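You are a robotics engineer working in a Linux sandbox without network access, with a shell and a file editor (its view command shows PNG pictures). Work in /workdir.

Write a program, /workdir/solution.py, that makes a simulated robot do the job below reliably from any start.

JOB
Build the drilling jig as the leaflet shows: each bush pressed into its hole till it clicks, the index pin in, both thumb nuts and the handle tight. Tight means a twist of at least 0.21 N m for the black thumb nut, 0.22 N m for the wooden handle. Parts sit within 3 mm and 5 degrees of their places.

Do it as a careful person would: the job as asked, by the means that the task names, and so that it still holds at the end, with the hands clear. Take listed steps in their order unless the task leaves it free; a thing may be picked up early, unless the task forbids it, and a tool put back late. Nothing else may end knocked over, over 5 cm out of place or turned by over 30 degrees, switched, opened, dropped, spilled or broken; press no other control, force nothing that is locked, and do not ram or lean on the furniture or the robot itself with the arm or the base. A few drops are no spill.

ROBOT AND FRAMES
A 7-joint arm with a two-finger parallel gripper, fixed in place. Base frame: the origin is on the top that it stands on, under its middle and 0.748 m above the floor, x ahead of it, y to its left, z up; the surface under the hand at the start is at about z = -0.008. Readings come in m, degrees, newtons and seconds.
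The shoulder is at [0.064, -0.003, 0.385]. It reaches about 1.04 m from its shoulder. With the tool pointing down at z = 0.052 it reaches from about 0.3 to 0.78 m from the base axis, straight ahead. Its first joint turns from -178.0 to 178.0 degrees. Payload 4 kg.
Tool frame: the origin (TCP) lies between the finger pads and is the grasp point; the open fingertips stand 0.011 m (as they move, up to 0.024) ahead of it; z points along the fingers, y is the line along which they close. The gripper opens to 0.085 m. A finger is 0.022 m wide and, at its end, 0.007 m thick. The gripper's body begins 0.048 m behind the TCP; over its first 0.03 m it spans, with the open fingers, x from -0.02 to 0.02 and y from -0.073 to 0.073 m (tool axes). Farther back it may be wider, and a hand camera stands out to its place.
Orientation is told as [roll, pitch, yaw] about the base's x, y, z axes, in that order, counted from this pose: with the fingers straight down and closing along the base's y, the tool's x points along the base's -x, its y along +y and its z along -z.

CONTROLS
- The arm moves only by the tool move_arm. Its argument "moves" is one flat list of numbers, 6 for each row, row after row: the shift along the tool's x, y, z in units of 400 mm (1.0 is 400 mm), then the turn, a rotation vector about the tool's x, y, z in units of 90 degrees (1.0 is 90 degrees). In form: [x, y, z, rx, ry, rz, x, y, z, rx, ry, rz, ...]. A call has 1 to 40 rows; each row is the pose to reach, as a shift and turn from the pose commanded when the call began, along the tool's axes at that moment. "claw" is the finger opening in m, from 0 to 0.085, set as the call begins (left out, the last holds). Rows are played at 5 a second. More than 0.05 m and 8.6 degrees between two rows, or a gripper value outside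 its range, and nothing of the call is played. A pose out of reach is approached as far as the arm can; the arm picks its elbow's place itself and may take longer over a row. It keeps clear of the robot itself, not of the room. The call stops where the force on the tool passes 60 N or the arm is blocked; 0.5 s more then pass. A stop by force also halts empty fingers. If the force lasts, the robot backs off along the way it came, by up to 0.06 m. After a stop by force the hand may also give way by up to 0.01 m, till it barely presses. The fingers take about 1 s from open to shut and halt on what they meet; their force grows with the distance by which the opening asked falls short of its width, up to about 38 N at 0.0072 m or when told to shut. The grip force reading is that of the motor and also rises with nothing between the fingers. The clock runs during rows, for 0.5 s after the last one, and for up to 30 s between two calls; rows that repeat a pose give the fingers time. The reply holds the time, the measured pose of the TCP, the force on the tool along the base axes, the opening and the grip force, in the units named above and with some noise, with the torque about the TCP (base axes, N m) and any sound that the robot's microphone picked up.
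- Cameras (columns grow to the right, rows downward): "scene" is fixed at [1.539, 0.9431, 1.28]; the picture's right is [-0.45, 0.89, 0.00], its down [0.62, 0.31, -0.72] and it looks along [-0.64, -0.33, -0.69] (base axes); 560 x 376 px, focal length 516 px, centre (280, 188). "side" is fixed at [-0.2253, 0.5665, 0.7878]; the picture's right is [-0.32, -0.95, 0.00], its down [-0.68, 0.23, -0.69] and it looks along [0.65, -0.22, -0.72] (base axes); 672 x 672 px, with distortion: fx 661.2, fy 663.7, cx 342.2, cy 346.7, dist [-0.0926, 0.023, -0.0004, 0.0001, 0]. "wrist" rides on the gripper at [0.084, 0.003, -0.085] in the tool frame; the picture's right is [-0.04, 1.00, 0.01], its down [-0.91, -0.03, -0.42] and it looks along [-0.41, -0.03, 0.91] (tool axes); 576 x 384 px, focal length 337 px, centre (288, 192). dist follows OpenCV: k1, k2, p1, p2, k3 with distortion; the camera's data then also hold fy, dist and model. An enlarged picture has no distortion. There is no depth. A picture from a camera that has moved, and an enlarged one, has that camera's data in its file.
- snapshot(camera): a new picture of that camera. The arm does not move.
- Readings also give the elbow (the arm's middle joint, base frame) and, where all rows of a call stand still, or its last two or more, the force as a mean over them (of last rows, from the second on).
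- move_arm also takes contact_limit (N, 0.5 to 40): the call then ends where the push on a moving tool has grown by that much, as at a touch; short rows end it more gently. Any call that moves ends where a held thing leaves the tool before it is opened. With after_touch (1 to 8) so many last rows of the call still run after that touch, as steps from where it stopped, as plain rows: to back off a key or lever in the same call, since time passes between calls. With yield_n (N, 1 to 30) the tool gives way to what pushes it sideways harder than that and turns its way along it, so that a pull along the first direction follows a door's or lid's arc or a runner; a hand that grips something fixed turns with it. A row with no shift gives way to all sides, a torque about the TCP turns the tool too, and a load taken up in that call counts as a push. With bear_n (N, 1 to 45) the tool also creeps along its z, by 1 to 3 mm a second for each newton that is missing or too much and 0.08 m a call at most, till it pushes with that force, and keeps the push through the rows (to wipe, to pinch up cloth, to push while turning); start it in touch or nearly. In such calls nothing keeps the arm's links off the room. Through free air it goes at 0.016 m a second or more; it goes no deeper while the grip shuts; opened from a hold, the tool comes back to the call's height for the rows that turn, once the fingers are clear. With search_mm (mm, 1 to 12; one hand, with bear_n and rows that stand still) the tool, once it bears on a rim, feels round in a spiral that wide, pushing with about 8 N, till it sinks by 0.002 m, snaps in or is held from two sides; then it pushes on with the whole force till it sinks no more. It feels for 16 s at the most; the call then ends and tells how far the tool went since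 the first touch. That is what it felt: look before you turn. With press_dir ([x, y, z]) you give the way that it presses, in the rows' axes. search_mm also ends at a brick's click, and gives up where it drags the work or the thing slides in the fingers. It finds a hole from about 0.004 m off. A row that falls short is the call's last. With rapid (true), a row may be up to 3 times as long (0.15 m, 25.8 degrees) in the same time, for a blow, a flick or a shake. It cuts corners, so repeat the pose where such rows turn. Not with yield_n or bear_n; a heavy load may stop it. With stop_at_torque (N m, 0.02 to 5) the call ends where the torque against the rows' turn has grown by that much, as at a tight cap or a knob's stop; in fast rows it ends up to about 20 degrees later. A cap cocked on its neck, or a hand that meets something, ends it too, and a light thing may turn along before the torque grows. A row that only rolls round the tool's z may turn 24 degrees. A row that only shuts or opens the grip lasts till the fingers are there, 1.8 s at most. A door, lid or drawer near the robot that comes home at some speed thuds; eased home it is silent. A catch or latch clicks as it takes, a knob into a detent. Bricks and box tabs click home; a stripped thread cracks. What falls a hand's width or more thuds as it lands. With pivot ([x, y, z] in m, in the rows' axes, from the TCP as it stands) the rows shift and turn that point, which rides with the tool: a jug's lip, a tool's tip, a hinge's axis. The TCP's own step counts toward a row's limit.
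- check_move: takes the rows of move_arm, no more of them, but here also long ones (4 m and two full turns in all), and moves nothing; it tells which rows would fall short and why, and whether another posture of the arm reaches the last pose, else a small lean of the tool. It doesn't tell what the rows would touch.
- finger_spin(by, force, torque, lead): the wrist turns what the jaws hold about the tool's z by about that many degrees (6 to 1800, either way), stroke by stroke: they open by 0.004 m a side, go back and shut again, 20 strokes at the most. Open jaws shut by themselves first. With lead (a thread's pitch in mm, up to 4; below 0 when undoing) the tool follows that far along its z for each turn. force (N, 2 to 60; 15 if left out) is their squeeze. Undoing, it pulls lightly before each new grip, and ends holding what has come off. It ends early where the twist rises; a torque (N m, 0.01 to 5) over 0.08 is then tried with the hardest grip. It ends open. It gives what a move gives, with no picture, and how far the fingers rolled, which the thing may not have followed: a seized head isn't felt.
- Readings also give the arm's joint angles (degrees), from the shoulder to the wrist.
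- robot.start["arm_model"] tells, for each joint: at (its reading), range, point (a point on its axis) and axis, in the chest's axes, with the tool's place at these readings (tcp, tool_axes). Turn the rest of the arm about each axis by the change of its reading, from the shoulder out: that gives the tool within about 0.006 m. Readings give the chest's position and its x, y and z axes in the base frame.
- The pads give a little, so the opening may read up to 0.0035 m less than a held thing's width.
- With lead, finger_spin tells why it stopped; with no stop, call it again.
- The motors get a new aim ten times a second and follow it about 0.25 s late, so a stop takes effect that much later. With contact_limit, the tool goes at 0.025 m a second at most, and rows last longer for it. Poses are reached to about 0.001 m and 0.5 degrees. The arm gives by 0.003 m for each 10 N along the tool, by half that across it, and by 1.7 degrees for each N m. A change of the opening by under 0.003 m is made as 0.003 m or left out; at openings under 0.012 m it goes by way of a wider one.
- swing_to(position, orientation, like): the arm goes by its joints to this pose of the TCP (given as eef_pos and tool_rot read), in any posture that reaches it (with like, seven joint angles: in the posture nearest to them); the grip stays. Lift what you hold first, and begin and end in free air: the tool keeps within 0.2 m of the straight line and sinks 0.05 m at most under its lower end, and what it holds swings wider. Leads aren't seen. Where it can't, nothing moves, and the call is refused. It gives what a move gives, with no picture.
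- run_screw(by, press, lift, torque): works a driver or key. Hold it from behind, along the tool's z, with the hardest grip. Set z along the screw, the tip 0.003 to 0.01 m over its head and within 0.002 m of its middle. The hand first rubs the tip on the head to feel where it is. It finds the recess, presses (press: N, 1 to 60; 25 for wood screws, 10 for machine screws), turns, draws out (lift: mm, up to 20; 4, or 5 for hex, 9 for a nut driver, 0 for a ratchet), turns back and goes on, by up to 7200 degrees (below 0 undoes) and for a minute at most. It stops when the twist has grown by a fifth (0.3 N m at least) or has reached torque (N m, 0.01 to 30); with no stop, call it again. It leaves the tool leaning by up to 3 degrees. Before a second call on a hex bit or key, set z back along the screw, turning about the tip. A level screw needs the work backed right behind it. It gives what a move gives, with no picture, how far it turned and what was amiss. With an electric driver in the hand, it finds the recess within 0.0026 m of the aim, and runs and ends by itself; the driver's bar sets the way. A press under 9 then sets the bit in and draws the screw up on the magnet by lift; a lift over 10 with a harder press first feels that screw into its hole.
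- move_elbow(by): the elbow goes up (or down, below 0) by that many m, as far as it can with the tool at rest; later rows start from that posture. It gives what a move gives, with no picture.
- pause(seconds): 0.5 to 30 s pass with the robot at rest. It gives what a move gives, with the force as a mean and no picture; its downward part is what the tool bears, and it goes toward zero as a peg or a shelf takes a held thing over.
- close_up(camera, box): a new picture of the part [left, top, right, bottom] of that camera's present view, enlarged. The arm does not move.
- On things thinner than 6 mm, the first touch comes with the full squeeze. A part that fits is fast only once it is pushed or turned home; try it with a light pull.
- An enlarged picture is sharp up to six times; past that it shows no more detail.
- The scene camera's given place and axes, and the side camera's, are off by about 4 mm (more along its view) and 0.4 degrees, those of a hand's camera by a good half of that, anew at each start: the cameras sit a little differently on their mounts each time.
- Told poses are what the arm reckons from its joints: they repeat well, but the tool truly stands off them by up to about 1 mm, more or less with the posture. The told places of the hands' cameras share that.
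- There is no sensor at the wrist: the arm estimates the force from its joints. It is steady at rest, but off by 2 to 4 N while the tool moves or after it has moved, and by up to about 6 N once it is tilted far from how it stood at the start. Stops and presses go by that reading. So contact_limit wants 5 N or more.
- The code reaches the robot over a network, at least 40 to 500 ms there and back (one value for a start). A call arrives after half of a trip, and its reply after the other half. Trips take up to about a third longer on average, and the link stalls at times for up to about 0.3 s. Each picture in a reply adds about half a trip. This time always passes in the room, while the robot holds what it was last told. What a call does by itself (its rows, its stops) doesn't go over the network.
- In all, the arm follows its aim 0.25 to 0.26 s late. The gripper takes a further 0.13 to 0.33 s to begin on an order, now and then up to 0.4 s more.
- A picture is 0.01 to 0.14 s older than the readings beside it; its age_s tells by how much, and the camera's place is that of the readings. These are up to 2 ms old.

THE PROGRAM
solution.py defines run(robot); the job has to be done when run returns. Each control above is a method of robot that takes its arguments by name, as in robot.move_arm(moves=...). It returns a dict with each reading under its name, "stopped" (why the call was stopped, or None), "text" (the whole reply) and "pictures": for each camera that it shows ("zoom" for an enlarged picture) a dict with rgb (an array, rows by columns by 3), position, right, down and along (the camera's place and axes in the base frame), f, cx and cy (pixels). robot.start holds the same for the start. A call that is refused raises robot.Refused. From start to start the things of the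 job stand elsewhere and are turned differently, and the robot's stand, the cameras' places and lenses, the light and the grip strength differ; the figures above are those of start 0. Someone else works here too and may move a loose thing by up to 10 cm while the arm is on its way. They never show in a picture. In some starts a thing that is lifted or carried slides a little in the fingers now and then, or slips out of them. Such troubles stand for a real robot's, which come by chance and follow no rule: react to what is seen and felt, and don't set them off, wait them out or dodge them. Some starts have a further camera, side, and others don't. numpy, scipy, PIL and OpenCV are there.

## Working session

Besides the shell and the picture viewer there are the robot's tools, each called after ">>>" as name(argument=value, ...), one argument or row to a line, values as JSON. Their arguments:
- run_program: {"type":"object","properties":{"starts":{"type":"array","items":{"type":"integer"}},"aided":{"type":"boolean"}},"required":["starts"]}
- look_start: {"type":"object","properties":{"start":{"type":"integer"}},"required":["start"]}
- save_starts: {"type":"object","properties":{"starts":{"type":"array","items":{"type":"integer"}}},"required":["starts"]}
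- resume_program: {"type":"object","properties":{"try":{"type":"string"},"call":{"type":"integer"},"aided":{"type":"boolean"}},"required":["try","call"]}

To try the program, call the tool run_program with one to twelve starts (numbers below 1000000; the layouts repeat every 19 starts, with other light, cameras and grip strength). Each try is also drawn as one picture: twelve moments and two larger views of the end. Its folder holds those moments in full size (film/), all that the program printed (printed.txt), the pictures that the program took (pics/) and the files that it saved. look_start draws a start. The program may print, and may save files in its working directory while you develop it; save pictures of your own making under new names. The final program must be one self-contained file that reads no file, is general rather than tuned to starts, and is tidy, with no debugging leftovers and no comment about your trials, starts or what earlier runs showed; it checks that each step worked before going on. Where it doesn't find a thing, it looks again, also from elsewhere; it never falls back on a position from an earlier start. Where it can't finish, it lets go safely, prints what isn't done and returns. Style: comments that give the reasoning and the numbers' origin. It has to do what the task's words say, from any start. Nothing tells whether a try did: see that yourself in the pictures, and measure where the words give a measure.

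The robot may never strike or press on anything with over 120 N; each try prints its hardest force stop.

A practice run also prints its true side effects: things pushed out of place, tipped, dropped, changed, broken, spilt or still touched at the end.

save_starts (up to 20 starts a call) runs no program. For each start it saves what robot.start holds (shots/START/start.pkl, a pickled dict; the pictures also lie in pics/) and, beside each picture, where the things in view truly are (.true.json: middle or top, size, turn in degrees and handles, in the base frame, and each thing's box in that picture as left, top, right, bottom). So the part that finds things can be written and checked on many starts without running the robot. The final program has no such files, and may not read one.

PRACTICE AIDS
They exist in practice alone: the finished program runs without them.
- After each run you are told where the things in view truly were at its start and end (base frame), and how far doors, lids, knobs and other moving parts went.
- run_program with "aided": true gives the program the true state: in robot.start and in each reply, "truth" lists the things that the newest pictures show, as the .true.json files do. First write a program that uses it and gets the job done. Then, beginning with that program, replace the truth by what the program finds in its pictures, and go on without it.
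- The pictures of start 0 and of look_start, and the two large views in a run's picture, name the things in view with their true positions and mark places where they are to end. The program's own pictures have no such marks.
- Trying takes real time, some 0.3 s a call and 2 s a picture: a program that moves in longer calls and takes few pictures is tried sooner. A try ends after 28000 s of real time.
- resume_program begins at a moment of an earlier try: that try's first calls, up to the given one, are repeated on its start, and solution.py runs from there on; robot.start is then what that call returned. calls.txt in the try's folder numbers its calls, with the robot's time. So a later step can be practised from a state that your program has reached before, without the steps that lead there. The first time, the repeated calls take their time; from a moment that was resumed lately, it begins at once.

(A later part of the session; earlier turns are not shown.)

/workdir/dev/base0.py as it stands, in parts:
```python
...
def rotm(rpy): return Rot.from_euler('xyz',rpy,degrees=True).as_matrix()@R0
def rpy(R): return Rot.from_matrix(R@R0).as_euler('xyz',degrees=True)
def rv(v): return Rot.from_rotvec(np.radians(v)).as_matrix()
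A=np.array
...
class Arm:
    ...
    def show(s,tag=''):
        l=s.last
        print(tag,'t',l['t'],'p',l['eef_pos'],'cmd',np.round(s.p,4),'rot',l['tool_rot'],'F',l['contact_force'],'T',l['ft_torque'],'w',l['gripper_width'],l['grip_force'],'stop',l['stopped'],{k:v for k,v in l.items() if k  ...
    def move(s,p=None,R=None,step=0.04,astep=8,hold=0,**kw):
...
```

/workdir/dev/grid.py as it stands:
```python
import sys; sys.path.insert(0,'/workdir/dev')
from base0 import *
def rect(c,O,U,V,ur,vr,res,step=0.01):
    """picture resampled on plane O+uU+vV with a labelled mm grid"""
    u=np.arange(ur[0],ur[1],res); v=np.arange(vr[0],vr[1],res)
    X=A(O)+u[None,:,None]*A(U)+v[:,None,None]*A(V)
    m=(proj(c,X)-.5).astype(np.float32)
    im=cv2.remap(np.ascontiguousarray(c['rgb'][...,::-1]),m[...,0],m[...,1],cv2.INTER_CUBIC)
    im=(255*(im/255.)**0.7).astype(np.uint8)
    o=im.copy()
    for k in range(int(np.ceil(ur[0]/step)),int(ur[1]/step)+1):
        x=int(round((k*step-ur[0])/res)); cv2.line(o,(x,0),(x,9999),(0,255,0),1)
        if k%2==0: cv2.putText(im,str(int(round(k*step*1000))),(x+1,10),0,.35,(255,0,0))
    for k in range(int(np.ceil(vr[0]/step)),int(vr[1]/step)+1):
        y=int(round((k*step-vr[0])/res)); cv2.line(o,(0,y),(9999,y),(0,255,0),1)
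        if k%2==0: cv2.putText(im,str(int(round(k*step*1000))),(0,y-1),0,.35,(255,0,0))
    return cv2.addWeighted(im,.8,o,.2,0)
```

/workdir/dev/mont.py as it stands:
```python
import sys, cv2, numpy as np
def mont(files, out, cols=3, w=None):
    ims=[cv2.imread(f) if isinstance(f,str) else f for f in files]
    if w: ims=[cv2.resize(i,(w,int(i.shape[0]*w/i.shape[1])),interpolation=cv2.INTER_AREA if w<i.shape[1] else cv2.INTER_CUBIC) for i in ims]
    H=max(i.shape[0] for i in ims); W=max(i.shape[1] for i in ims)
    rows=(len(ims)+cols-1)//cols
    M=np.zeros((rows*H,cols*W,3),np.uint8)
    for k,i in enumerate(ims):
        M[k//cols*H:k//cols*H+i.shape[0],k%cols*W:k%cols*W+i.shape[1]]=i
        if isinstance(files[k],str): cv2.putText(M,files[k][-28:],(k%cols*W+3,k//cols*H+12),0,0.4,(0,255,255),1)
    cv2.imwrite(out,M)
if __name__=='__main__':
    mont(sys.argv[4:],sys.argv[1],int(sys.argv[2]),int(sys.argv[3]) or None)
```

View /workdir/view/a.png

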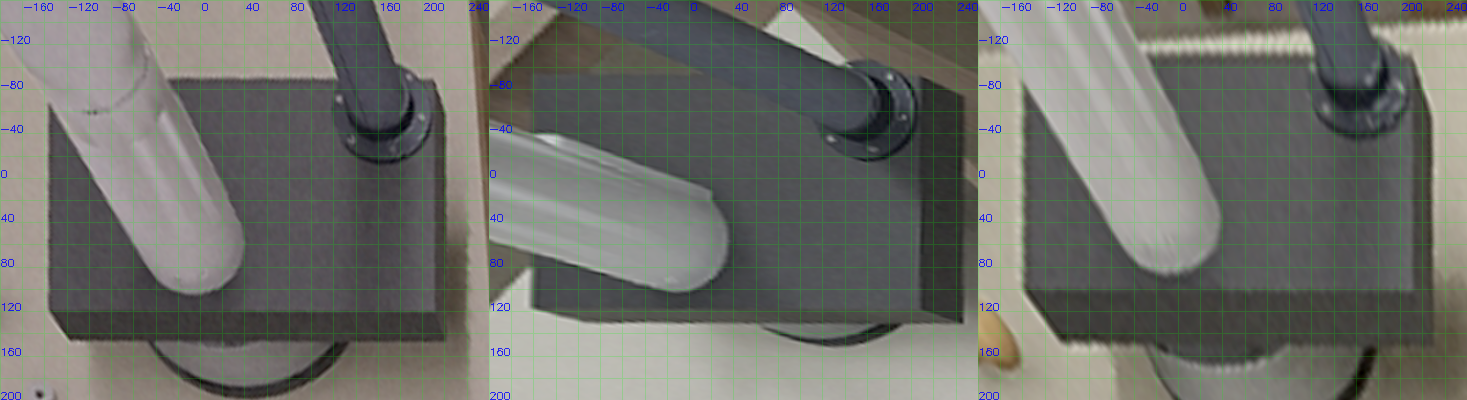

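>>> run_program(
  starts=[1],
  aided=true,
)

```text
start 1: the program ran to its end; ended at 89 s after 48 calls; force stops 0; side effects: none; picture: runs/005_start1/film.png
truly, at the start (base frame, m): jig plate middle [0.534, 0.14, 0.025], turned 40.0 degrees; red index pin middle [0.483, -0.107, 0.014], turned -146.0 degrees; beech fence middle [0.521, 0.287, 0.003], turned 46.0 degrees; aluminium spacer middle [0.656, 0.317, -0.002], turned 129.0 degrees; aluminium spacer middle [0.679, 0.139, -0.002], turned -8.0 degrees; gold drill bush middle [0.368, 0.013, 0.003], turned -138.0 degrees; gold drill bush middle [0.345, 0.052, 0.003], turned 169.0 degrees; silver drill bush middle [0.293, 0.026, 0.003], turned 118.0 degrees; silver drill bush middle [0.255, -0.131, 0.003], turned -28.0 degrees; silver drill bush middle [0.468, -0.193, 0.003], turned -173.0 degrees; silver drill bush middle [0.324, 0.127, 0.003], turned -55.0 degrees; gold drill bush middle [0.53, -0.126, 0.003], turned -161.0 degrees; black thumb nut middle [0.739, 0.28, 0.003], turned 24.0 degrees; black thumb nut middle [0.661, 0.37, 0.003], turned 109.0 degrees; wooden handle middle [0.784, 0.11, 0.012], turned -37.0 degrees; leaflet middle [0.277, 0.292, 0.127], turned 43.0 degrees
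truly, at the end (base frame, m): jig plate middle [0.582, 0.189, 0.025], turned 42.0 degrees; red index pin middle [0.585, -0.065, 0.003], turned 109.0 degrees; beech fence middle [0.521, 0.287, 0.003], turned 46.0 degrees; aluminium spacer middle [0.665, 0.326, -0.002], turned 125.0 degrees; aluminium spacer middle [0.679, 0.139, -0.002], turned -8.0 degrees; gold drill bush middle [0.368, 0.013, 0.003], turned -138.0 degrees; gold drill bush middle [0.345, 0.052, 0.003], turned 169.0 degrees; silver drill bush middle [0.293, 0.026, 0.003], turned 118.0 degrees; silver drill bush middle [0.255, -0.131, 0.003], turned -28.0 degrees; silver drill bush middle [0.468, -0.193, 0.003], turned -173.0 degrees; silver drill bush middle [0.324, 0.127, 0.003], turned -55.0 degrees; gold drill bush middle [0.589, -0.099, 0.003], turned 108.0 degrees; black thumb nut middle [0.739, 0.28, 0.003], turned 24.0 degrees; black thumb nut middle [0.661, 0.37, 0.003], turned 109.0 degrees; wooden handle middle [0.784, 0.11, 0.012], turned -37.0 degrees; drilled block middle [0.51, -0.051, 0.005], turned 107.0 degrees
0, -9.6, 42.7, 11.4] 42.7, 11.4]
elbow: [0.194, -0.064, 0.7789]
chest position: [-0.0, -0.0, 0.3848]
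chest axes: [[1.0, -0.0001, 0.0], [0.0001, 1.0, 0.0], [0.0, 0.0, 1.0]]
 t 60.9 p [0.3174, -0.002, 0.3668] cmd [ 0.3174 -0.002   0.3668] rot [-0.2, 23.6, -177.6] F [-2.7, -1.0, 0.2] T [0.45, -0.2, 0.01] w 0.0851 0.0 stop None {}
[ 0.3175242  -0.0022908   0.36694552] [-12.1, -21.5, -4.9, 135.0, -8.4, 43.4, 14.5] -8.4, 43.4, 14.5]
elbow: [-0.092, 0.0271, 0.7759]
chest position: [-0.0, -0.0, 0.3848]
chest axes: [[1.0, 0.0, 0.0], [0.0, 1.0, 0.0], [0.0, 0.0, 1.0]]
 t 66.5 p [0.7408, 0.108, 0.1185] cmd [0.7408 0.108  0.1185] rot [0.0, 23.7, -177.5] F [-2.9, -1.3, -0.6] T [0.35, -0.36, 0.12] w 0.0851 0.0 stop None {}
[0.7415242  0.1077092  0.11894552] [3.8, 56.0, -12.0, 79.9, 31.9, 23.9, -33.0]  31.9, 23.9, -33.0]
elbow: [0.408, 0.018, 0.6211]
chest position: [-0.0, -0.0, 0.3848]
chest axes: [[1.0, 0.0, 0.0], [0.0, 1.0, 0.0], [0.0, 0.0, 1.0]]
 t 71.7 p [0.489, 0.3148, 0.119] cmd [0.489  0.3148 0.119 ] rot [-0.2, 23.4, 138.6] F [-1.3, -1.6, -0.5] T [0.35, -0.11, 0.11] w 0.0851 0.0 stop None {}
[0.48885414 0.31485831 0.11894552] [82.0, 65.2, 60.2, 92.8, -41.1, 46.7, -57.2] 46.7, -57.2]
elbow: [0.122, 0.379, 0.5559]
chest position: [-0.0, -0.0, 0.3848]
chest axes: [[1.0, 0.0001, 0.0], [-0.0001, 1.0, 0.0], [0.0, 0.0, 1.0]]
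 t 79.4 p [0.4254, -0.1951, 0.1099] cmd [ 0.4254 -0.1951  0.1099] rot [-0.1, 23.5, -177.6] F [-2.2, -0.6, -0.2] T [0.38, -0.03, -0.08] w 0.0851 0.0 stop None {}
[ 0.4255242  -0.1952908   0.10994552] [-56.4, 43.3, -22.4, 131.3, 6.4, -9.6, 37.9] 6.4, -9.6, 37.9]
elbow: [0.2139, -0.2421, 0.6932]
chest position: [-0.0, -0.0, 0.3848]
chest axes: [[1.0, 0.0, 0.0], [0.0, 1.0, 0.0], [0.0, 0.0, 1.0]]
 t 85.6 p [0.6966, 0.2777, 0.1099] cmd [0.6966 0.2777 0.1099] rot [-0.1, 23.8, -177.7] F [-2.4, -0.3, -0.3] T [0.17, -0.07, -0.17] w 0.0851 0.1 stop None {}
[0.6965242  0.2777092  0.10994552] [43.9, 60.2, 31.0, 77.7, -33.6, 27.9, -2.5] -33.6, 27.9, -2.5]
elbow: [0.3289, 0.2502, 0.591]
chest position: [-0.0, -0.0, 0.3848]
chest axes: [[1.0, 0.0, 0.0], [0.0, 1.0, 0.0], [0.0, 0.0, 1.0]]
 t 88.7 p [0.6367, 0.1362, 0.1051] cmd [0.6367 0.1362 0.1051] rot [-0.3, 23.5, -177.8] F [-2.9, -0.3, -1.9] T [0.3, -0.16, -0.22] w 0.0851 0.0 stop None {}
[0.6365242  0.1367092  0.10494552] [26.6, 49.4, 16.5, 102.2, -45.0, 9.2, 27.4] -45.0, 9.2, 27.4]
elbow: [0.3488, 0.1391, 0.6571]
chest position: [-0.0, -0.0, 0.3848]
chest axes: [[1.0, 0.0, 0.0], [0.0, 1.0, 0.0], [0.0, 0.0, 1.0]]
```

```bash
cd /workdir; grep -E "^ t |refused|^\[" runs/005_start1/printed.txt | cut -c1-110 | head -32; python3 - <<'E'
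import pickle
L=pickle.load(open('runs/005_start1/log.pkl','rb'))
for i,(t,c,p,r) in enumerate(L):
    print(i,t,c,[(x['name'][:3],x['centre'],x['yaw']) for x in r['truth'] if x['name'][:3] in('jig','dri','red')])
E
```

```text
 t 3.5 p [0.5633, 0.1094, 0.2012] cmd [0.5633 0.1094 0.2012] rot [-0.3, 23.7, -47.6] F [-0.6, -3.8, 1.7] T [0.
[0.56305777 0.10893415 0.20094552] [-27.0, 75.5, -81.1, 70.6, 49.7, 87.4, 91.6]  49.7, 87.4, 91.6]
 t 10.4 p [0.5031, 0.1108, 0.2012] cmd [0.5031 0.1108 0.2012] rot [-0.2, 23.5, -137.4] F [-2.9, -1.7, -1.9] T 
[0.50293415 0.11094223 0.20094552] [-26.6, 35.7, -43.0, 121.0, 40.9, 14.9, -2.0] 0.9, 14.9, -2.0]
 t 16.8 p [0.5048, 0.1707, 0.2008] cmd [0.5048 0.1707 0.2008] rot [-0.1, 23.4, 132.6] F [-3.4, -2.0, 0.4] T [0
[0.50494223 0.17106585 0.20094552] [68.0, 44.0, 50.6, 106.0, -16.4, 37.2, -63.3] -16.4, 37.2, -63.3]
refused it found no way there; nothing moved
refused it found no way there; nothing moved
 t 29.1 p [0.5367, 0.0473, 0.0765] cmd [0.5367 0.0473 0.0765] rot [2.6, 57.4, -85.8] F [-4.2, -2.6, -2.5] T [0
[0.5362908  0.04736934 0.07637165] [-58.0, 100.3, -76.2, 83.8, 38.5, 59.5, 90.0] 8.5, 59.5, 90.0]
 t 32.8 p [0.4491, 0.1105, 0.3176] cmd [0.4491 0.1105 0.3176] rot [4.7, 68.2, -41.0] F [-1.2, -2.3, -2.7] T [0
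[0.44923863 0.11065563 0.31702348] [-37.8, 85.6, -88.9, 70.3, 17.6, 100.8, 95.7] 7.6, 100.8, 95.7]
refused it found no way there; nothing moved
 t 37.3 p [0.3174, 0.251, 0.4627] cmd [0.3174 0.251  0.4627] rot [0.1, 26.2, -44.5] F [-0.7, -1.2, -0.2] T [0.
[0.31783179 0.25157222 0.46217106] [-26.2, 26.3, -75.4, 88.5, -0.8, 83.5, 88.2]  -0.8, 83.5, 88.2]
 t 42.6 p [0.1911, 0.2219, 0.367] cmd [0.1911 0.2219 0.367 ] rot [-0.2, 23.6, -117.5] F [-4.6, -1.4, -2.3] T [
[0.19074599 0.2218771  0.36694552] [49.5, -21.4, -3.7, 134.9, -7.6, 43.4, 13.8] -7.6, 43.4, 13.8]
 t 46.6 p [0.3406, 0.4823, 0.3667] cmd [0.3406 0.4823 0.3667] rot [-0.3, 23.4, -117.8] F [-3.9, -3.0, -0.2] T 
[0.34074599 0.48168472 0.36694552] [67.3, 20.6, 11.8, 93.7, -9.4, 43.1, 10.8] , -9.4, 43.1, 10.8]
 t 50.0 p [0.5437, 0.2763, 0.3672] cmd [0.5437 0.2763 0.3672] rot [-0.1, 23.7, -147.4] F [-2.9, -1.8, 0.1] T [
[0.54397552 0.27677821 0.36694552] [37.0, 20.3, 11.5, 94.2, -9.3, 42.5, 11.1]  42.5, 11.1]
 t 53.5 p [0.6179, -0.0029, 0.3671] cmd [ 0.6179 -0.0029  0.3671] rot [-0.1, 23.8, -177.6] F [-2.6, -1.6, -0.1
[ 0.6175242  -0.0022908   0.36694552] [7.5, 20.3, 12.2, 94.2, -9.6, 42.5, 11.2]  42.5, 11.2]
 t 56.9 p [0.5418, -0.2812, 0.3666] cmd [ 0.5418 -0.2812  0.3666] rot [-0.4, 23.6, 152.5] F [-3.3, 1.6, -1.9] 
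[ 0.54168472 -0.28074599  0.36694552] [-23.3, 20.5, 11.3, 94.0, -9.6, 42.7, 11.4] 42.7, 11.4]
 t 60.9 p [0.3174, -0.002, 0.3668] cmd [ 0.3174 -0.002   0.3668] rot [-0.2, 23.6, -177.6] F [-2.7, -1.0, 0.2] 
[ 0.3175242  -0.0022908   0.36694552] [-12.1, -21.5, -4.9, 135.0, -8.4, 43.4, 14.5] -8.4, 43.4, 14.5]
 t 66.5 p [0.7408, 0.108, 0.1185] cmd [0.7408 0.108  0.1185] rot [0.0, 23.7, -177.5] F [-2.9, -1.3, -0.6] T [0
[0.7415242  0.1077092  0.11894552] [3.8, 56.0, -12.0, 79.9, 31.9, 23.9, -33.0]  31.9, 23.9, -33.0]
 t 71.7 p [0.489, 0.3148, 0.119] cmd [0.489  0.3148 0.119 ] rot [-0.2, 23.4, 138.6] F [-1.3, -1.6, -0.5] T [0.
[0.48885414 0.31485831 0.11894552] [82.0, 65.2, 60.2, 92.8, -41.1, 46.7, -57.2] 46.7, -57.2]
 t 79.4 p [0.4254, -0.1951, 0.1099] cmd [ 0.4254 -0.1951  0.1099] rot [-0.1, 23.5, -177.6] F [-2.2, -0.6, -0.2
0 plate wrist [('jig', [0.534, 0.14, 0.025], 40.0), ('red', [0.483, -0.107, 0.014], -146.0)]
1 plate wristz [('jig', [0.534, 0.14, 0.025], 40.0), ('red', [0.483, -0.107, 0.014], -146.0)]
2 plate wrist [('jig', [0.534, 0.14, 0.025], 40.0), ('red', [0.483, -0.107, 0.014], -146.0)]
3 plate wristz [('jig', [0.534, 0.14, 0.025], 40.0), ('red', [0.483, -0.107, 0.014], -146.0)]
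4 plate wrist [('jig', [0.534, 0.14, 0.025], 40.0), ('red', [0.483, -0.107, 0.014], -146.0)]
5 plate wristz [('jig', [0.534, 0.14, 0.025], 40.0), ('red', [0.483, -0.107, 0.014], -146.0)]
6 plate wristz [('jig', [0.534, 0.14, 0.025], 40.0), ('red', [0.483, -0.107, 0.014], -146.0)]
7 plate wristz [('jig', [0.534, 0.14, 0.025], 40.0), ('red', [0.483, -0.107, 0.014], -146.0)]
8 plate wristz [('jig', [0.582, 0.189, 0.025], 42.0), ('red', [0.585, -0.065, 0.003], 109.0), ('dri', [0.51, -0.051, 0.005], 107.0)]
9 leaf wristz [('jig', [0.582, 0.189, 0.025], 42.0), ('red', [0.585, -0.065, 0.003], 109.0)]
10 leaf wristz [('jig', [0.582, 0.189, 0.025], 42.0), ('red', [0.585, -0.065, 0.003], 109.0)]
11 survey wrist [('jig', [0.582, 0.189, 0.025], 42.0), ('red', [0.585, -0.065, 0.003], 109.0)]
12 survey wristz [('jig', [0.582, 0.189, 0.025], 42.0), ('red', [0.585, -0.065, 0.003], 109.0)]
13 survey wrist [('jig', [0.582, 0.189, 0.025], 42.0), ('red', [0.585, -0.065, 0.003], 109.0)]
14 survey wristz [('jig', [0.582, 0.189, 0.025], 42.0), ('red', [0.585, -0.065, 0.003], 109.0)]
15 survey wrist [('jig', [0.582, 0.189, 0.025], 42.0), ('red', [0.585, -0.065, 0.003], 109.0)]
16 survey wristz [('jig', [0.582, 0.189, 0.025], 42.0), ('red', [0.585, -0.065, 0.003], 109.0)]
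17 survey wrist [('jig', [0.582, 0.189, 0.025], 42.0), ('red', [0.585, -0.065, 0.003], 109.0), ('dri', [0.51, -0.051, 0.005], 107.0)]
18 survey wristz [('jig', [0.582, 0.189, 0.025], 42.0), ('red', [0.585, -0.065, 0.003], 109.0), ('dri', [0.51, -0.051, 0.005], 107.0)]
19 survey wrist [('jig', [0.582, 0.189, 0.025], 42.0), ('red', [0.585, -0.065, 0.003], 109.0), ('dri', [0.51, -0.051, 0.005], 107.0)]
20 survey wristz [('jig', [0.582, 0.189, 0.025], 42.0), ('red', [0.585, -0.065, 0.003], 109.0), ('dri', [0.51, -0.051, 0.005], 107.0)]
21 survey wrist [('jig', [0.582, 0.189, 0.025], 42.0), ('red', [0.585, -0.065, 0.003], 109.0)]
22 survey wristz [('jig', [0.582, 0.189, 0.025], 42.0), ('red', [0.585, -0.065, 0.003], 109.0)]
23 handle wristz [('jig', [0.582, 0.189, 0.025], 42.0), ('red', [0.585, -0.065, 0.003], 109.0), ('dri', [0.51, -0.051, 0.005], 107.0)]
24 fence wristz [('jig', [0.582, 0.189, 0.025], 42.0), ('red', [0.585, -0.065, 0.003], 109.0)]
25 bush wristz [('jig', [0.582, 0.189, 0.025], 42.0), ('red', [0.585, -0.065, 0.003], 109.0), ('dri', [0.51, -0.051, 0.005], 107.0)]
26 nut wristz [('jig', [0.582, 0.189, 0.025], 42.0), ('red', [0.585, -0.065, 0.003], 109.0), ('dri', [0.51, -0.051, 0.005], 107.0)]
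27 spacer wristz [('jig', [0.582, 0.189, 0.025], 42.0), ('red', [0.585, -0.065, 0.003], 109.0), ('dri', [0.51, -0.051, 0.005], 107.0)]
```

View /workdir/runs/005_start1/film.png

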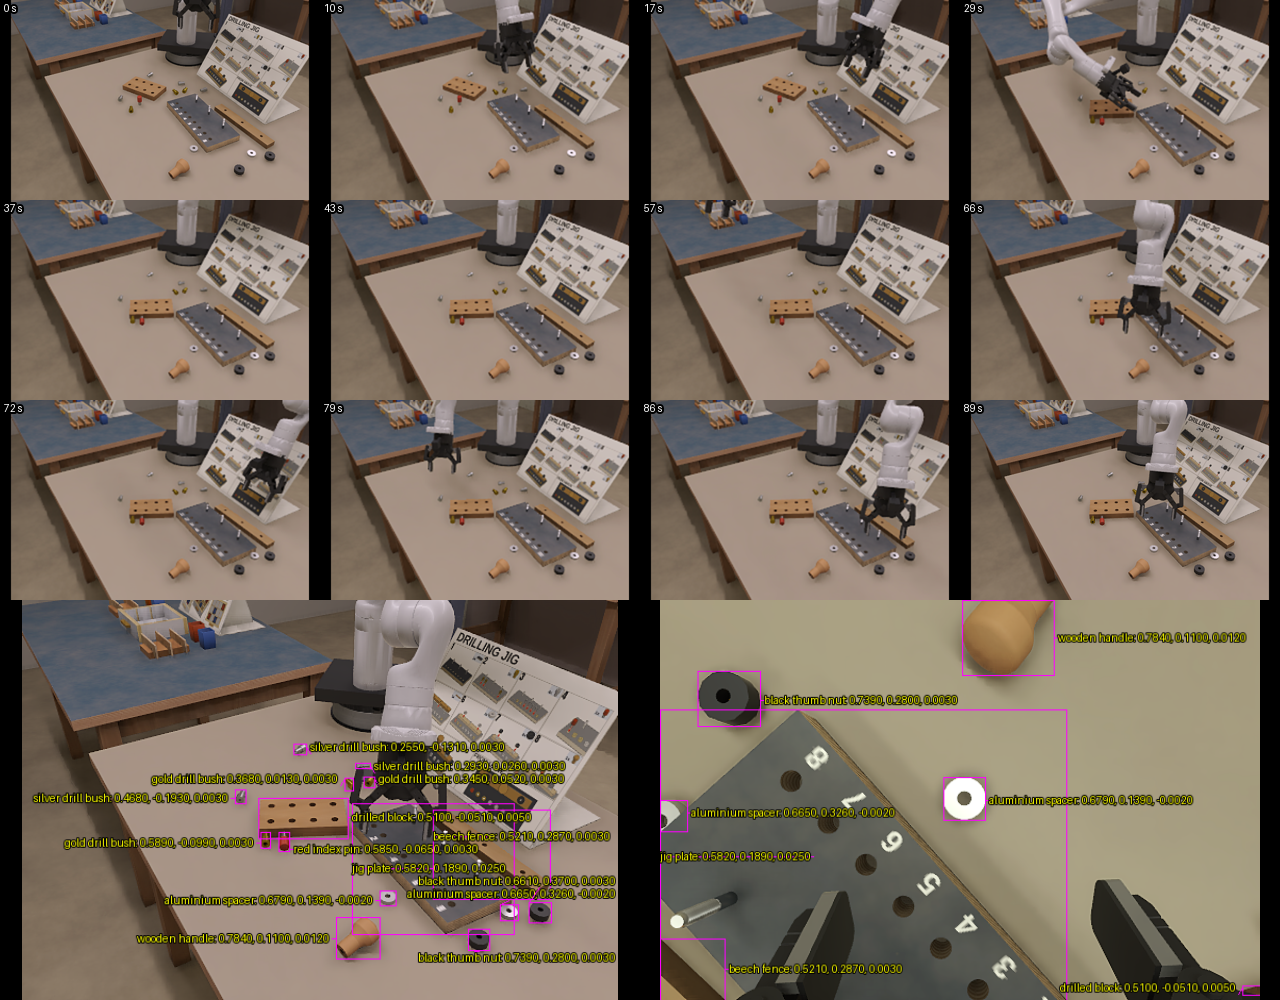

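```bash
cd /workdir; python3 - <<'E'
import sys; sys.path.insert(0,'/workdir/dev')
from grid import *
from mont import mont
L=pickle.load(open('runs/005_start1/log.pkl','rb'))
def fr(y): return rv([0,0,y])@[1,0,0], rv([0,0,y])@[0,-1,0]
a=rect(L[1][2],[0.534,0.14,0.014],*fr(40),(-.15,.15),(-.075,.075),.00022)
b=rect(L[24][2],[0.521,0.287,0.012],*fr(46),(-.15,.15),(-.03,.03),.00022)
h=rect(L[23][2],[0.784,0.11,0.012],*fr(-37),(-.04,.04),(-.04,.04),.00018,.005)
c=rect(L[25][2],[0.468,-0.193,0.003],*fr(-173),(-.02,.02),(-.02,.02),.00013,.005)
d=rect(L[26][2],[0.739,0.28,0.012],*fr(0),(-.02,.02),(-.02,.02),.00013,.005)
e=rect(L[27][2],[0.679,0.139,0.002],*fr(0),(-.02,.02),(-.02,.02),.00013,.005)
row=np.zeros((h.shape[0],a.shape[1]+10,3),np.uint8); x=0
for i in (h,c,d,e): row[:i.shape[0],x:x+i.shape[1]]=i; x+=i.shape[1]
cv2.imwrite('view/a.png',np.vstack([a,b,row[:,:a.shape[1]]]))
mont([L[i][2]['rgb'][...,::-1] for i in (9,10,11,12,14,22)],'view/b.png',3)
E
```

```text
(no output)
```

View /workdir/view/a.png

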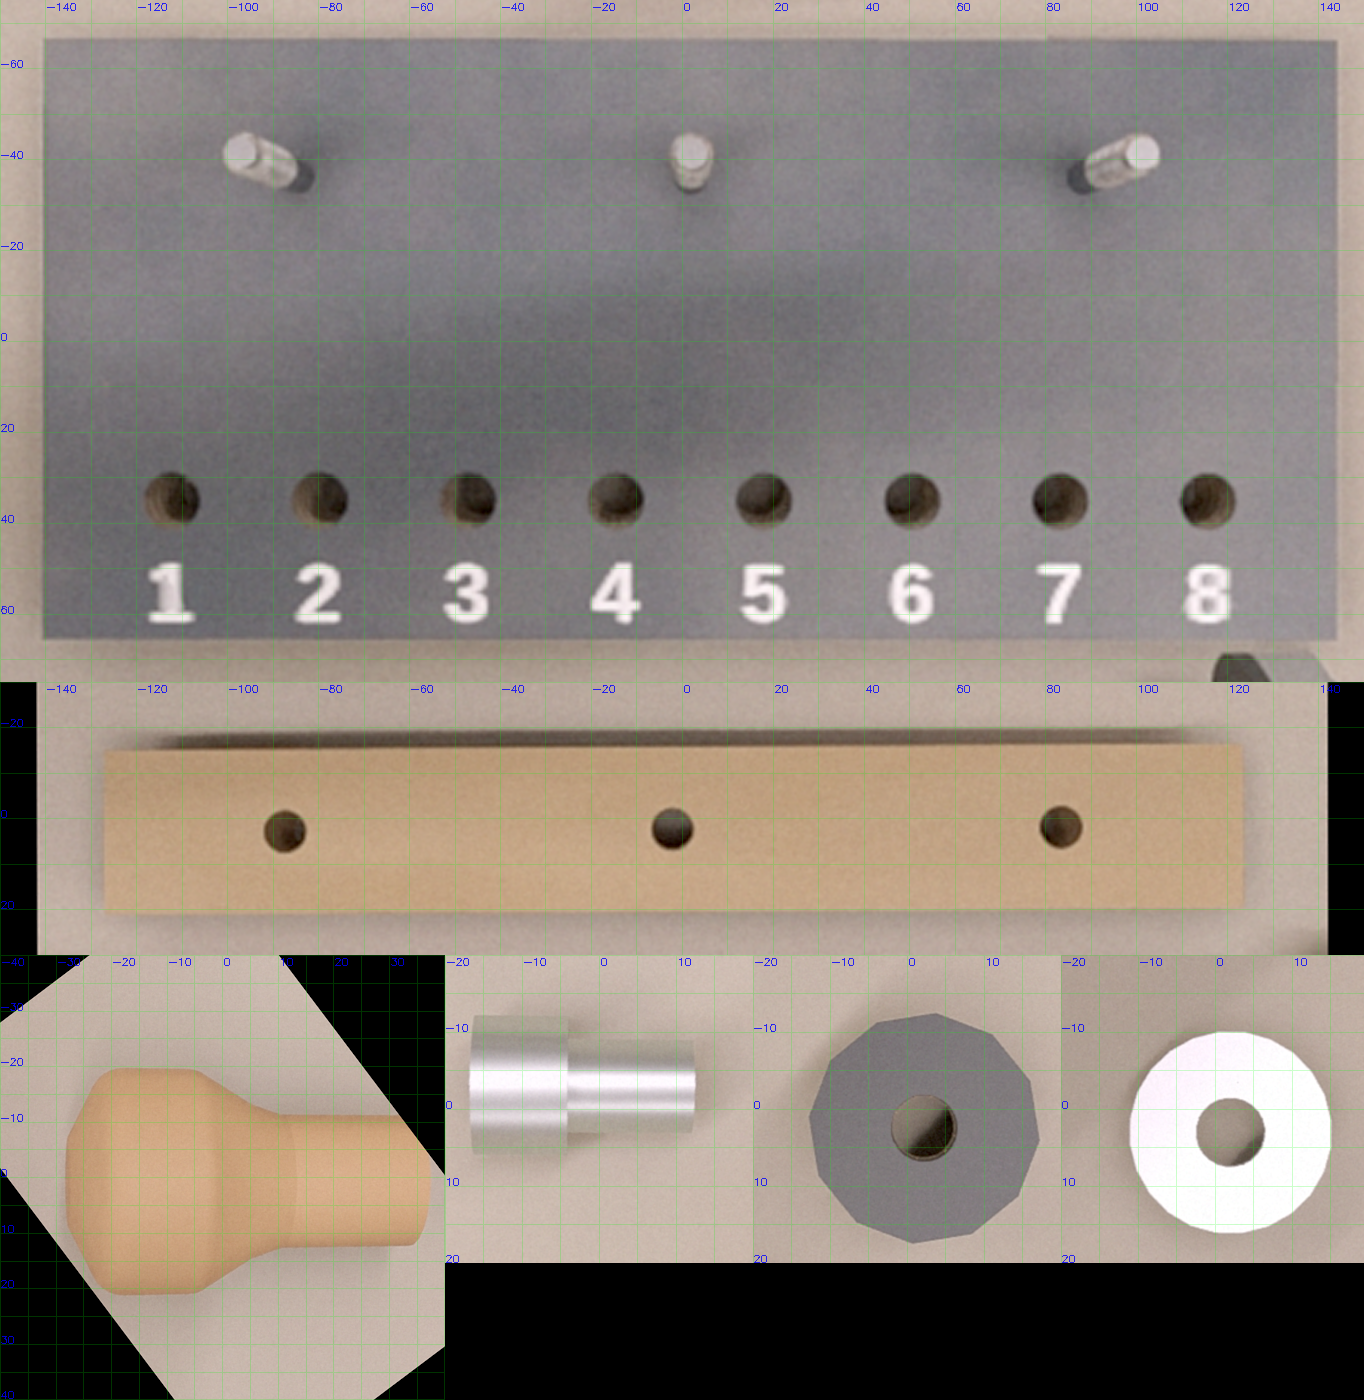

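View /workdir/view/b.png

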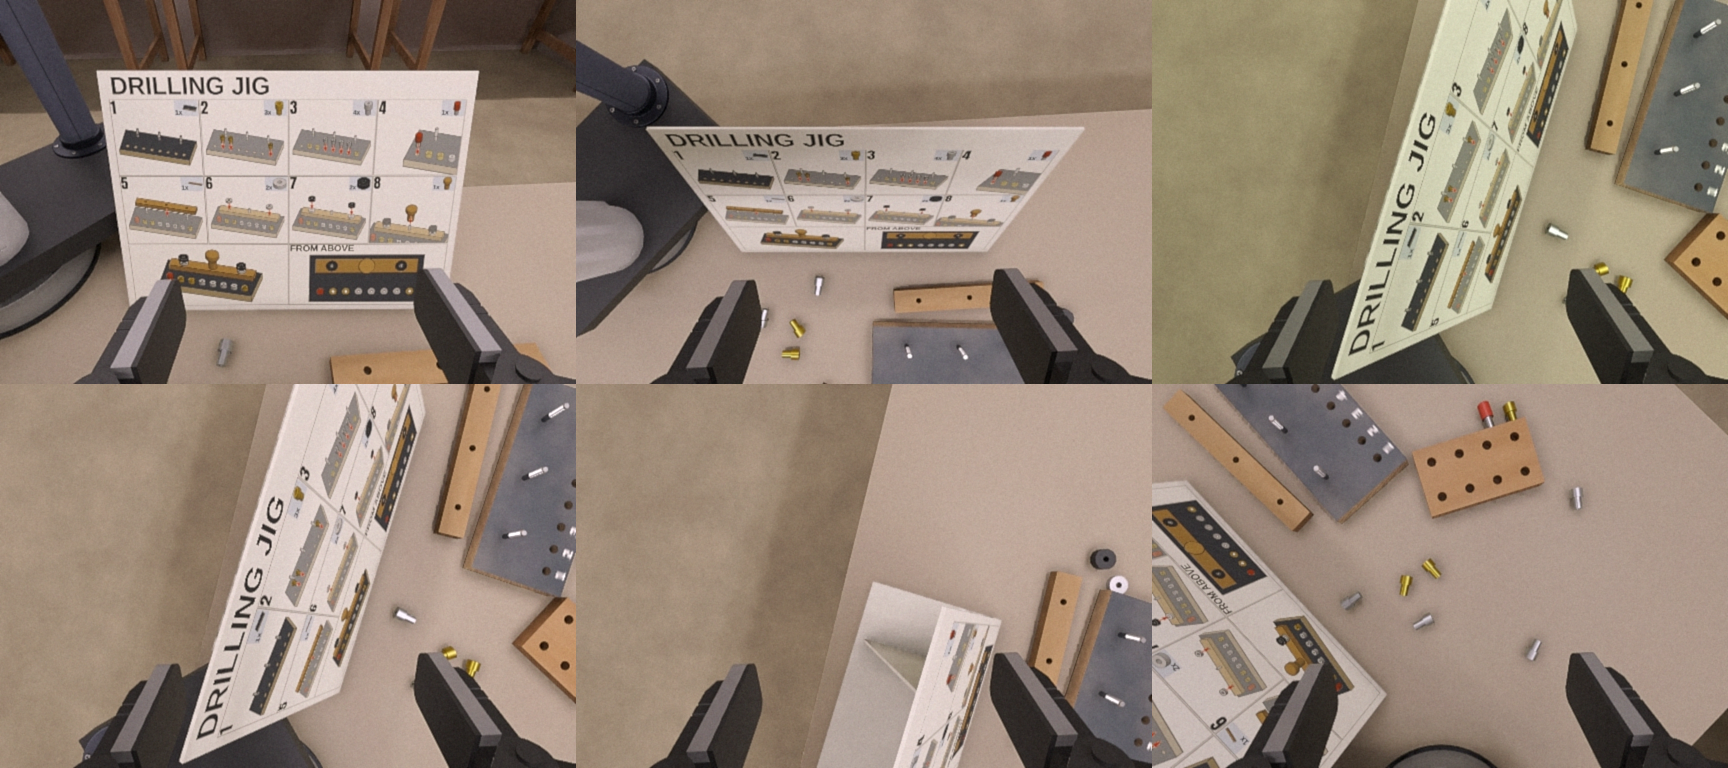

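```bash
cd /workdir; mkdir -p src; cat > dev/kin0.py <<'E'
SH=A([.06,0,.3848]); L1,L2,L3=.4208,.3143,.3095; O1,O2=-.0118,.0129
LO=np.radians([-175,-126,-175,2,-175,-117,-175]); HI=np.radians([175,126,175,145,175,117,175])
def rz(a):
    c,s=np.cos(a),np.sin(a); o=np.zeros_like(c)
    return np.stack([c,-s,o,s,c,o,o,o,o+1],-1).reshape(np.shape(a)+(3,3))
def ry(a):
    c,s=np.cos(a),np.sin(a); o=np.zeros_like(c)
    return np.stack([c,o,s,o,o+1,o,-s,o,c],-1).reshape(np.shape(a)+(3,3))
def fk(q):
    q=np.moveaxis(A(q),-1,0)
    R=rz(q[0])@ry(q[1]); e=SH+R@[0,O1,L1]
    R=R@rz(-q[2])@ry(q[3]); w=e+R@[0,O2,L2]
    R=R@rz(-q[4])@ry(q[5])@rz(np.pi-q[6])
    return w+R[...,2]*L3,R,e,w
def ik(p,R,q3,flip):
    w=p-R[...,2]*L3-SH; s3,c3=np.sin(q3),np.cos(q3)
    a=2*L1*L2; b=-2*O1*L2*s3; c=(w*w).sum(-1)-L1**2-L2**2-O1**2-O2**2-2*O1*O2*c3
    q4=np.arctan2(b,a)+np.arccos(c/np.hypot(a,b))
    vx=c3*L2*np.sin(q4)+s3*O2; vy=-s3*L2*np.sin(q4)+c3*O2+O1; vz=L1+L2*np.cos(q4)
    f=np.sqrt(vx*vx+vz*vz-w[...,2]**2)
    q2=np.arctan2(f,w[...,2])-np.arctan2(vx,vz); q1=np.arctan2(w[...,1],w[...,0])-np.arctan2(vy,f)
    M=np.swapaxes(rz(q1)@ry(q2)@rz(-q3+0*q1)@ry(q4),-1,-2)@R
    q6=flip*np.arccos(M[...,2,2]); q5=-np.arctan2(flip*M[...,1,2],flip*M[...,0,2]); q7=np.pi-np.arctan2(flip*M[...,2,1],-flip*M[...,2,0])
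    return (np.stack([q1,q2,q3+0*q1,q4,q5,q6,q7],-1)+np.pi)%(2*np.pi)-np.pi
def swing(a,q):
    p,R,_,_=fk(q); t0=time.time(); ts=a.last['t']
    try:
        a.last=a.r.swing_to(position=p.tolist(),orientation=rpy(R).tolist(),like=np.degrees(q).tolist()); a.p,a.R=p,R
        print('swing',np.degrees(q).round(0),'dq',(a.last['joint angles']-np.degrees(q)).round(0),'dp',((a.last['eef_pos']-p)*1000).round(1),'sim %.1f real %.1f'%(a.last['t']-ts,time.time()-t0),a.last['stopped'])
    except a.r.Refused as e: print('refused',np.degrees(q).round(0),e)
E
cat dev/base0.py dev/kin0.py > solution.py; cat >> solution.py <<'E'
np.set_printoptions(suppress=True,linewidth=200)
def run(robot):
    a=Arm(robot)
    q=np.radians(robot.start['joint angles']); p,R,_,_=fk(q); print(p-a.p,np.degrees(ik(p,R,q[2],1)-q).round(2))
    for q in ([0,20,0,90,0,60,100],[0,20,0,90,0,60,0],[0,20,30,90,0,60,0],[-20,30,0,90,60,70,-90],[-20,30,0,90,-60,70,-150],[-30,20,0,125,10,-20,0],[-30,20,0,125,120,40,100],[-30,70,0,30,0,30,0],[-30,0,0,138,0,60,0]):
        swing(a,np.radians(q))
        for d in ([0,0,-.06],[0,0,.06],[0,0,0.001]):
            q0=np.radians(a.last['joint angles']); t0=time.time()
            a.move(a.p+d); qe=ik(a.p,a.R,q0[2],np.sign(q0[5]))
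            print('    move dq',(a.last['joint angles']-np.degrees(qe)).round(0),'dp',((a.last['eef_pos']-a.p)*1000).round(1),'dR',np.degrees(Rot.from_matrix(rotm(a.last['tool_rot'])@a.R.T).as_rotvec()).round(1),a.last['contact_force'],'real %.1f'%(time.time()-t0))
    r=robot.check_move(moves=[0,0,0.1,0,0,0, 0,0,.3,0,0,0, 0,0,.8,0,0,0]); print({k:v for k,v in r.items() if k!='truth'})
    r=robot.check_move(moves=[0,0,0.05,0,0,0]); print({k:v for k,v in r.items() if k!='truth'})
E
```

```text
(no output)
```

>>> run_program(
  starts=[1],
  aided=true,
)

```text
start 1: the program ran to its end; ended at 86 s after 38 calls; force stops 0; side effects: none; picture: runs/006_start1/film.png
truly, at the start (base frame, m): jig plate middle [0.534, 0.14, 0.025], turned 40.0 degrees; red index pin middle [0.483, -0.107, 0.014], turned -146.0 degrees; beech fence middle [0.521, 0.287, 0.003], turned 46.0 degrees; aluminium spacer middle [0.656, 0.317, -0.002], turned 129.0 degrees; aluminium spacer middle [0.679, 0.139, -0.002], turned -8.0 degrees; gold drill bush middle [0.368, 0.013, 0.003], turned -138.0 degrees; gold drill bush middle [0.345, 0.052, 0.003], turned 169.0 degrees; silver drill bush middle [0.293, 0.026, 0.003], turned 118.0 degrees; silver drill bush middle [0.255, -0.131, 0.003], turned -28.0 degrees; silver drill bush middle [0.468, -0.193, 0.003], turned -173.0 degrees; silver drill bush middle [0.324, 0.127, 0.003], turned -55.0 degrees; gold drill bush middle [0.53, -0.126, 0.003], turned -161.0 degrees; black thumb nut middle [0.739, 0.28, 0.003], turned 24.0 degrees; black thumb nut middle [0.661, 0.37, 0.003], turned 109.0 degrees; wooden handle middle [0.784, 0.11, 0.012], turned -37.0 degrees; leaflet middle [0.277, 0.292, 0.127],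 turned 43.0 degrees
truly, at the end (base frame, m): jig plate middle [0.534, 0.14, 0.025], turned 40.0 degrees; red index pin middle [0.483, -0.107, 0.014], turned -146.0 degrees; beech fence middle [0.521, 0.287, 0.003], turned 46.0 degrees; aluminium spacer middle [0.656, 0.317, -0.002], turned 129.0 degrees; aluminium spacer middle [0.679, 0.139, -0.002], turned -8.0 degrees; gold drill bush middle [0.368, 0.013, 0.003], turned -138.0 degrees; gold drill bush middle [0.345, 0.052, 0.003], turned 169.0 degrees; silver drill bush middle [0.293, 0.026, 0.003], turned 118.0 degrees; silver drill bush middle [0.255, -0.131, 0.003], turned -28.0 degrees; silver drill bush middle [0.468, -0.193, 0.003], turned -173.0 degrees; silver drill bush middle [0.324, 0.127, 0.003], turned -55.0 degrees; gold drill bush middle [0.53, -0.126, 0.003], turned -161.0 degrees; black thumb nut middle [0.739, 0.28, 0.003], turned 24.0 degrees; black thumb nut middle [0.661, 0.37, 0.003], turned 109.0 degrees; wooden handle middle [0.784, 0.11, 0.012], turned -37.0 degrees; drilled block middle [0.375, -0.121, 0.005], turned 71.0 degrees
0.  0.1 0.2] [-4.6, -3.1, -1.5] real 0.6
    move dq [ 1. -0.  1. -0. -0.  1. -0.] dp [-0.5  0.6  0.7] dR [-0.3  0.1  0.2] [-3.3, -1.3, -2.0] real 0.4
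    move dq [ 0.  0. -0. -0.  0.  0. -0.] dp [-0.4  0.5  0.1] dR [-0.1  0.2  0.3] [-4.4, -1.7, -3.2] real 0.4
swing [-30.  20.   0. 125.  10. -20.   0.] dq [-1.  0. -0. -0.  1.  0. -1.] dp [-0.2 -0.3  0.5] sim 8.5 real 2.8 None
    move dq [ 2.  0.  2.  0.  2. -0. -3.] dp [ 0.1  0.2 -0.2] dR [ 0.  -0.1  0.3] [-0.5, 0.2, 0.3] real 0.5
    move dq [-2.  0. -2. -0. -1.  0.  1.] dp [-0.1  0.3  0.1] dR [0.1 0.1 0.2] [-3.7, -1.8, -1.1] real 0.4
    move dq [-0.  0. -0. -0.  1. -0. -1.] dp [-0.2  0.  -0.2] dR [ 0.1 -0.   0.2] [-2.4, -1.8, -0.9] real 0.4
swing [-30.  20.   0. 125. 120.  40. 100.] dq [ 2.  0.  3. -0.  0. -1. -0.] dp [-0.2 -0.4 -0.5] sim 6.8 real 2.2 None
    move dq [-3.  0. -4. -0. -1.  2.  2.] dp [ 1.1 -0.1 -0.2] dR [-0.2  0.  -0.2] [-2.0, -1.7, 2.4] real 0.6
    move dq [ 2. -0.  3. -0. -0. -1. -0.] dp [ 0.1  0.3 -0. ] dR [ 0.   0.2 -0.1] [-3.9, 2.2, 1.0] real 0.5
    move dq [ 0.  0. -0. -0. -1.  0.  1.] dp [0.3 0.4 0.2] dR [-0.1  0.2 -0.1] [-3.4, 0.6, -0.4] real 0.4
swing [-30.  70.   0.  30.   0.  30.   0.] dq [-0.  0. -2.  0.  2. -0. -1.] dp [ 0.2 -0.  -1.1] sim 7.1 real 2.8 None
    move dq [ 0. -0.  0.  0. -1. -0.  1.] dp [0.  0.2 0.6] dR [-0.1 -0.2  0.1] [-2.6, -1.5, 2.2] real 0.7
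    move dq [-0.  0. -0.  0. -0. -0.  0.] dp [-0.2  0.3 -1.5] dR [0.  0.1 0.1] [-3.2, -0.5, -1.5] real 0.5
    move dq [-0. -0. -0.  0. -0. -0.  0.] dp [-0.1  0.2 -0.2] dR [0.  0.  0.1] [-2.3, -0.5, 1.7] real 0.4
swing [-30.   0.   0. 138.   0.  60.   0.] dq [ 1. -0.  0.  0.  0. -0. -0.] dp [-0.4  0.6  0.3] sim 5.8 real 2.2 None
    move dq [ 0.  0.  0.  0.  0. -0.  0.] dp [ 0.2 -0.1 -0.6] dR [ 0.1  0.1 -0. ] [-2.5, -0.5, -0.3] real 0.6
    move dq [ 0. -0.  0.  0.  0. -0.  0.] dp [-0.5  0.1  0.1] dR [-0.2 -0.3 -0. ] [-1.3, -1.8, -0.9] real 0.5
    move dq [-0. -0. -0.  0.  0. -0.  0.] dp [-0.5 -0.  -0.2] dR [-0.1 -0.2 -0. ] [-1.1, -1.9, -0.3] real 0.4
{'stopped': None, 'text': 'would fall short: row 2, 3 (row 2: joint 4 at its end (1 is at the shoulder); short by 0.068 m and 0.0 degrees; no clear posture reaches the last pose from here)', 'would fall short': 'row 2, 3 (row 2: joint 4 at its end (1 is at the shoulder); short by 0.068 m and 0.0 degrees; no clear posture reaches the last pose from here)', 'pictures': {}}
{'stopped': None, 'text': 'every row is in reach', 'every row is in reach': '', 'pictures': {}}
```

```bash
cd /workdir; head -24 runs/006_start1/printed.txt
```

```text
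[ 0.00028698 -0.00010365  0.00045057] [ 0. -0.  0.  0. -0.  0. -0.]
swing [  0.  20.   0.  90.   0.  60. 100.] dq [-0.  0. -0. -0.  0.  0.  0.] dp [ 0.3 -0.1  0.5] sim 3.5 real 1.3 None
    move dq [-0.  0. -1. -0.  0.  0.  0.] dp [ 0.5 -0.4 -0. ] dR [-0.1  0.   0.2] [-3.4, -0.2, 1.0] real 0.5
    move dq [-0. -0. -0.  0.  0. -0.  0.] dp [-0.1 -0.   0.1] dR [-0.1  0.   0.3] [-1.9, -1.0, -0.5] real 0.5
    move dq [-0.  0.  0. -0. -0.  0.  0.] dp [-0.2 -0.1 -0.1] dR [-0.1  0.   0.2] [-1.2, -1.6, -0.9] real 0.5
swing [ 0. 20.  0. 90.  0. 60.  0.] dq [ 1.  0.  1.  0. -0.  0.  0.] dp [ 0.1 -0.1 -0.1] sim 6.1 real 2.0 None
    move dq [-0.  0. -0. -0.  0. -0.  0.] dp [-0.  -0.1 -0.5] dR [-0.1 -0.   0.2] [-2.7, -2.1, -1.3] real 0.5
    move dq [ 0. -0. -0. -0.  0.  0.  0.] dp [-0.5  0.2  0.8] dR [-0.1 -0.   0.2] [-3.4, -0.3, -1.3] real 0.4
    move dq [ 0. -0. -0.  0.  0.  0.  0.] dp [-0.3  0.3 -0. ] dR [-0.1 -0.   0.2] [-3.2, 0.0, -1.9] real 0.4
swing [ 0. 20. 30. 90.  0. 60.  0.] dq [-1. -0. -1. -0.  1.  0. -0.] dp [-0.2 -0.7 -0.4] sim 2.3 real 0.8 None
    move dq [-1.  0. -1. -0.  1.  0. -0.] dp [ 0.3 -0.  -0.6] dR [0.  0.1 0. ] [-3.2, 0.5, -0.4] real 0.5
    move dq [ 0.  0.  1. -0. -0.  0.  0.] dp [-0.4 -0.1  0.8] dR [-0.  0.  0.] [-3.1, -0.1, -1.8] real 0.5
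    move dq [-0.  0.  0. -0.  0.  0.  0.] dp [-0.3 -0.   0.2] dR [0.  0.1 0. ] [-3.0, 0.3, -1.6] real 0.4
swing [-20.  30.   0.  90.  60.  70. -90.] dq [ 1. -0.  2.  0. -1. -1.  0.] dp [-0.2  0.4 -0.2] sim 5.5 real 2.0 None
    move dq [ 1. -0.  2.  0. -0. -1.  0.] dp [ 0.2 -0.1 -0. ] dR [-0.1 -0.   0.3] [-2.2, -0.5, 1.7] real 0.6
    move dq [-1.  0. -2. -0.  1.  1. -0.] dp [-0.1  0.4 -0.3] dR [ 0.2  0.  -0.2] [-1.7, 1.3, 1.4] real 0.5
    move dq [ 0.  0.  0. -0. -0.  0.  0.] dp [-0.3  0.2 -0.1] dR [ 0.1  0.  -0.2] [-2.4, 0.5, 1.3] real 0.4
swing [ -20.   30.    0.   90.  -60.   70. -150.] dq [ 0.  0.  0. -0.  0.  0. -0.] dp [ 0.1 -0.2 -0. ] sim 7.0 real 2.5 None
    move dq [-1.  0. -1. -0.  1. -0. -0.] dp [-0.4 -0.8 -0.2] dR [0.  0.1 0.2] [-4.6, -3.1, -1.5] real 0.6
    move dq [ 1. -0.  1. -0. -0.  1. -0.] dp [-0.5  0.6  0.7] dR [-0.3  0.1  0.2] [-3.3, -1.3, -2.0] real 0.4
    move dq [ 0.  0. -0. -0.  0.  0. -0.] dp [-0.4  0.5  0.1] dR [-0.1  0.2  0.3] [-4.4, -1.7, -3.2] real 0.4
swing [-30.  20.   0. 125.  10. -20.   0.] dq [-1.  0. -0. -0.  1.  0. -1.] dp [-0.2 -0.3  0.5] sim 8.5 real 2.8 None
    move dq [ 2.  0.  2.  0.  2. -0. -3.] dp [ 0.1  0.2 -0.2] dR [ 0.  -0.1  0.3] [-0.5, 0.2, 0.3] real 0.5
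    move dq [-2.  0. -2. -0. -1.  0.  1.] dp [-0.1  0.3  0.1] dR [0.1 0.1 0.2] [-3.7, -1.8, -1.1] real 0.4
```

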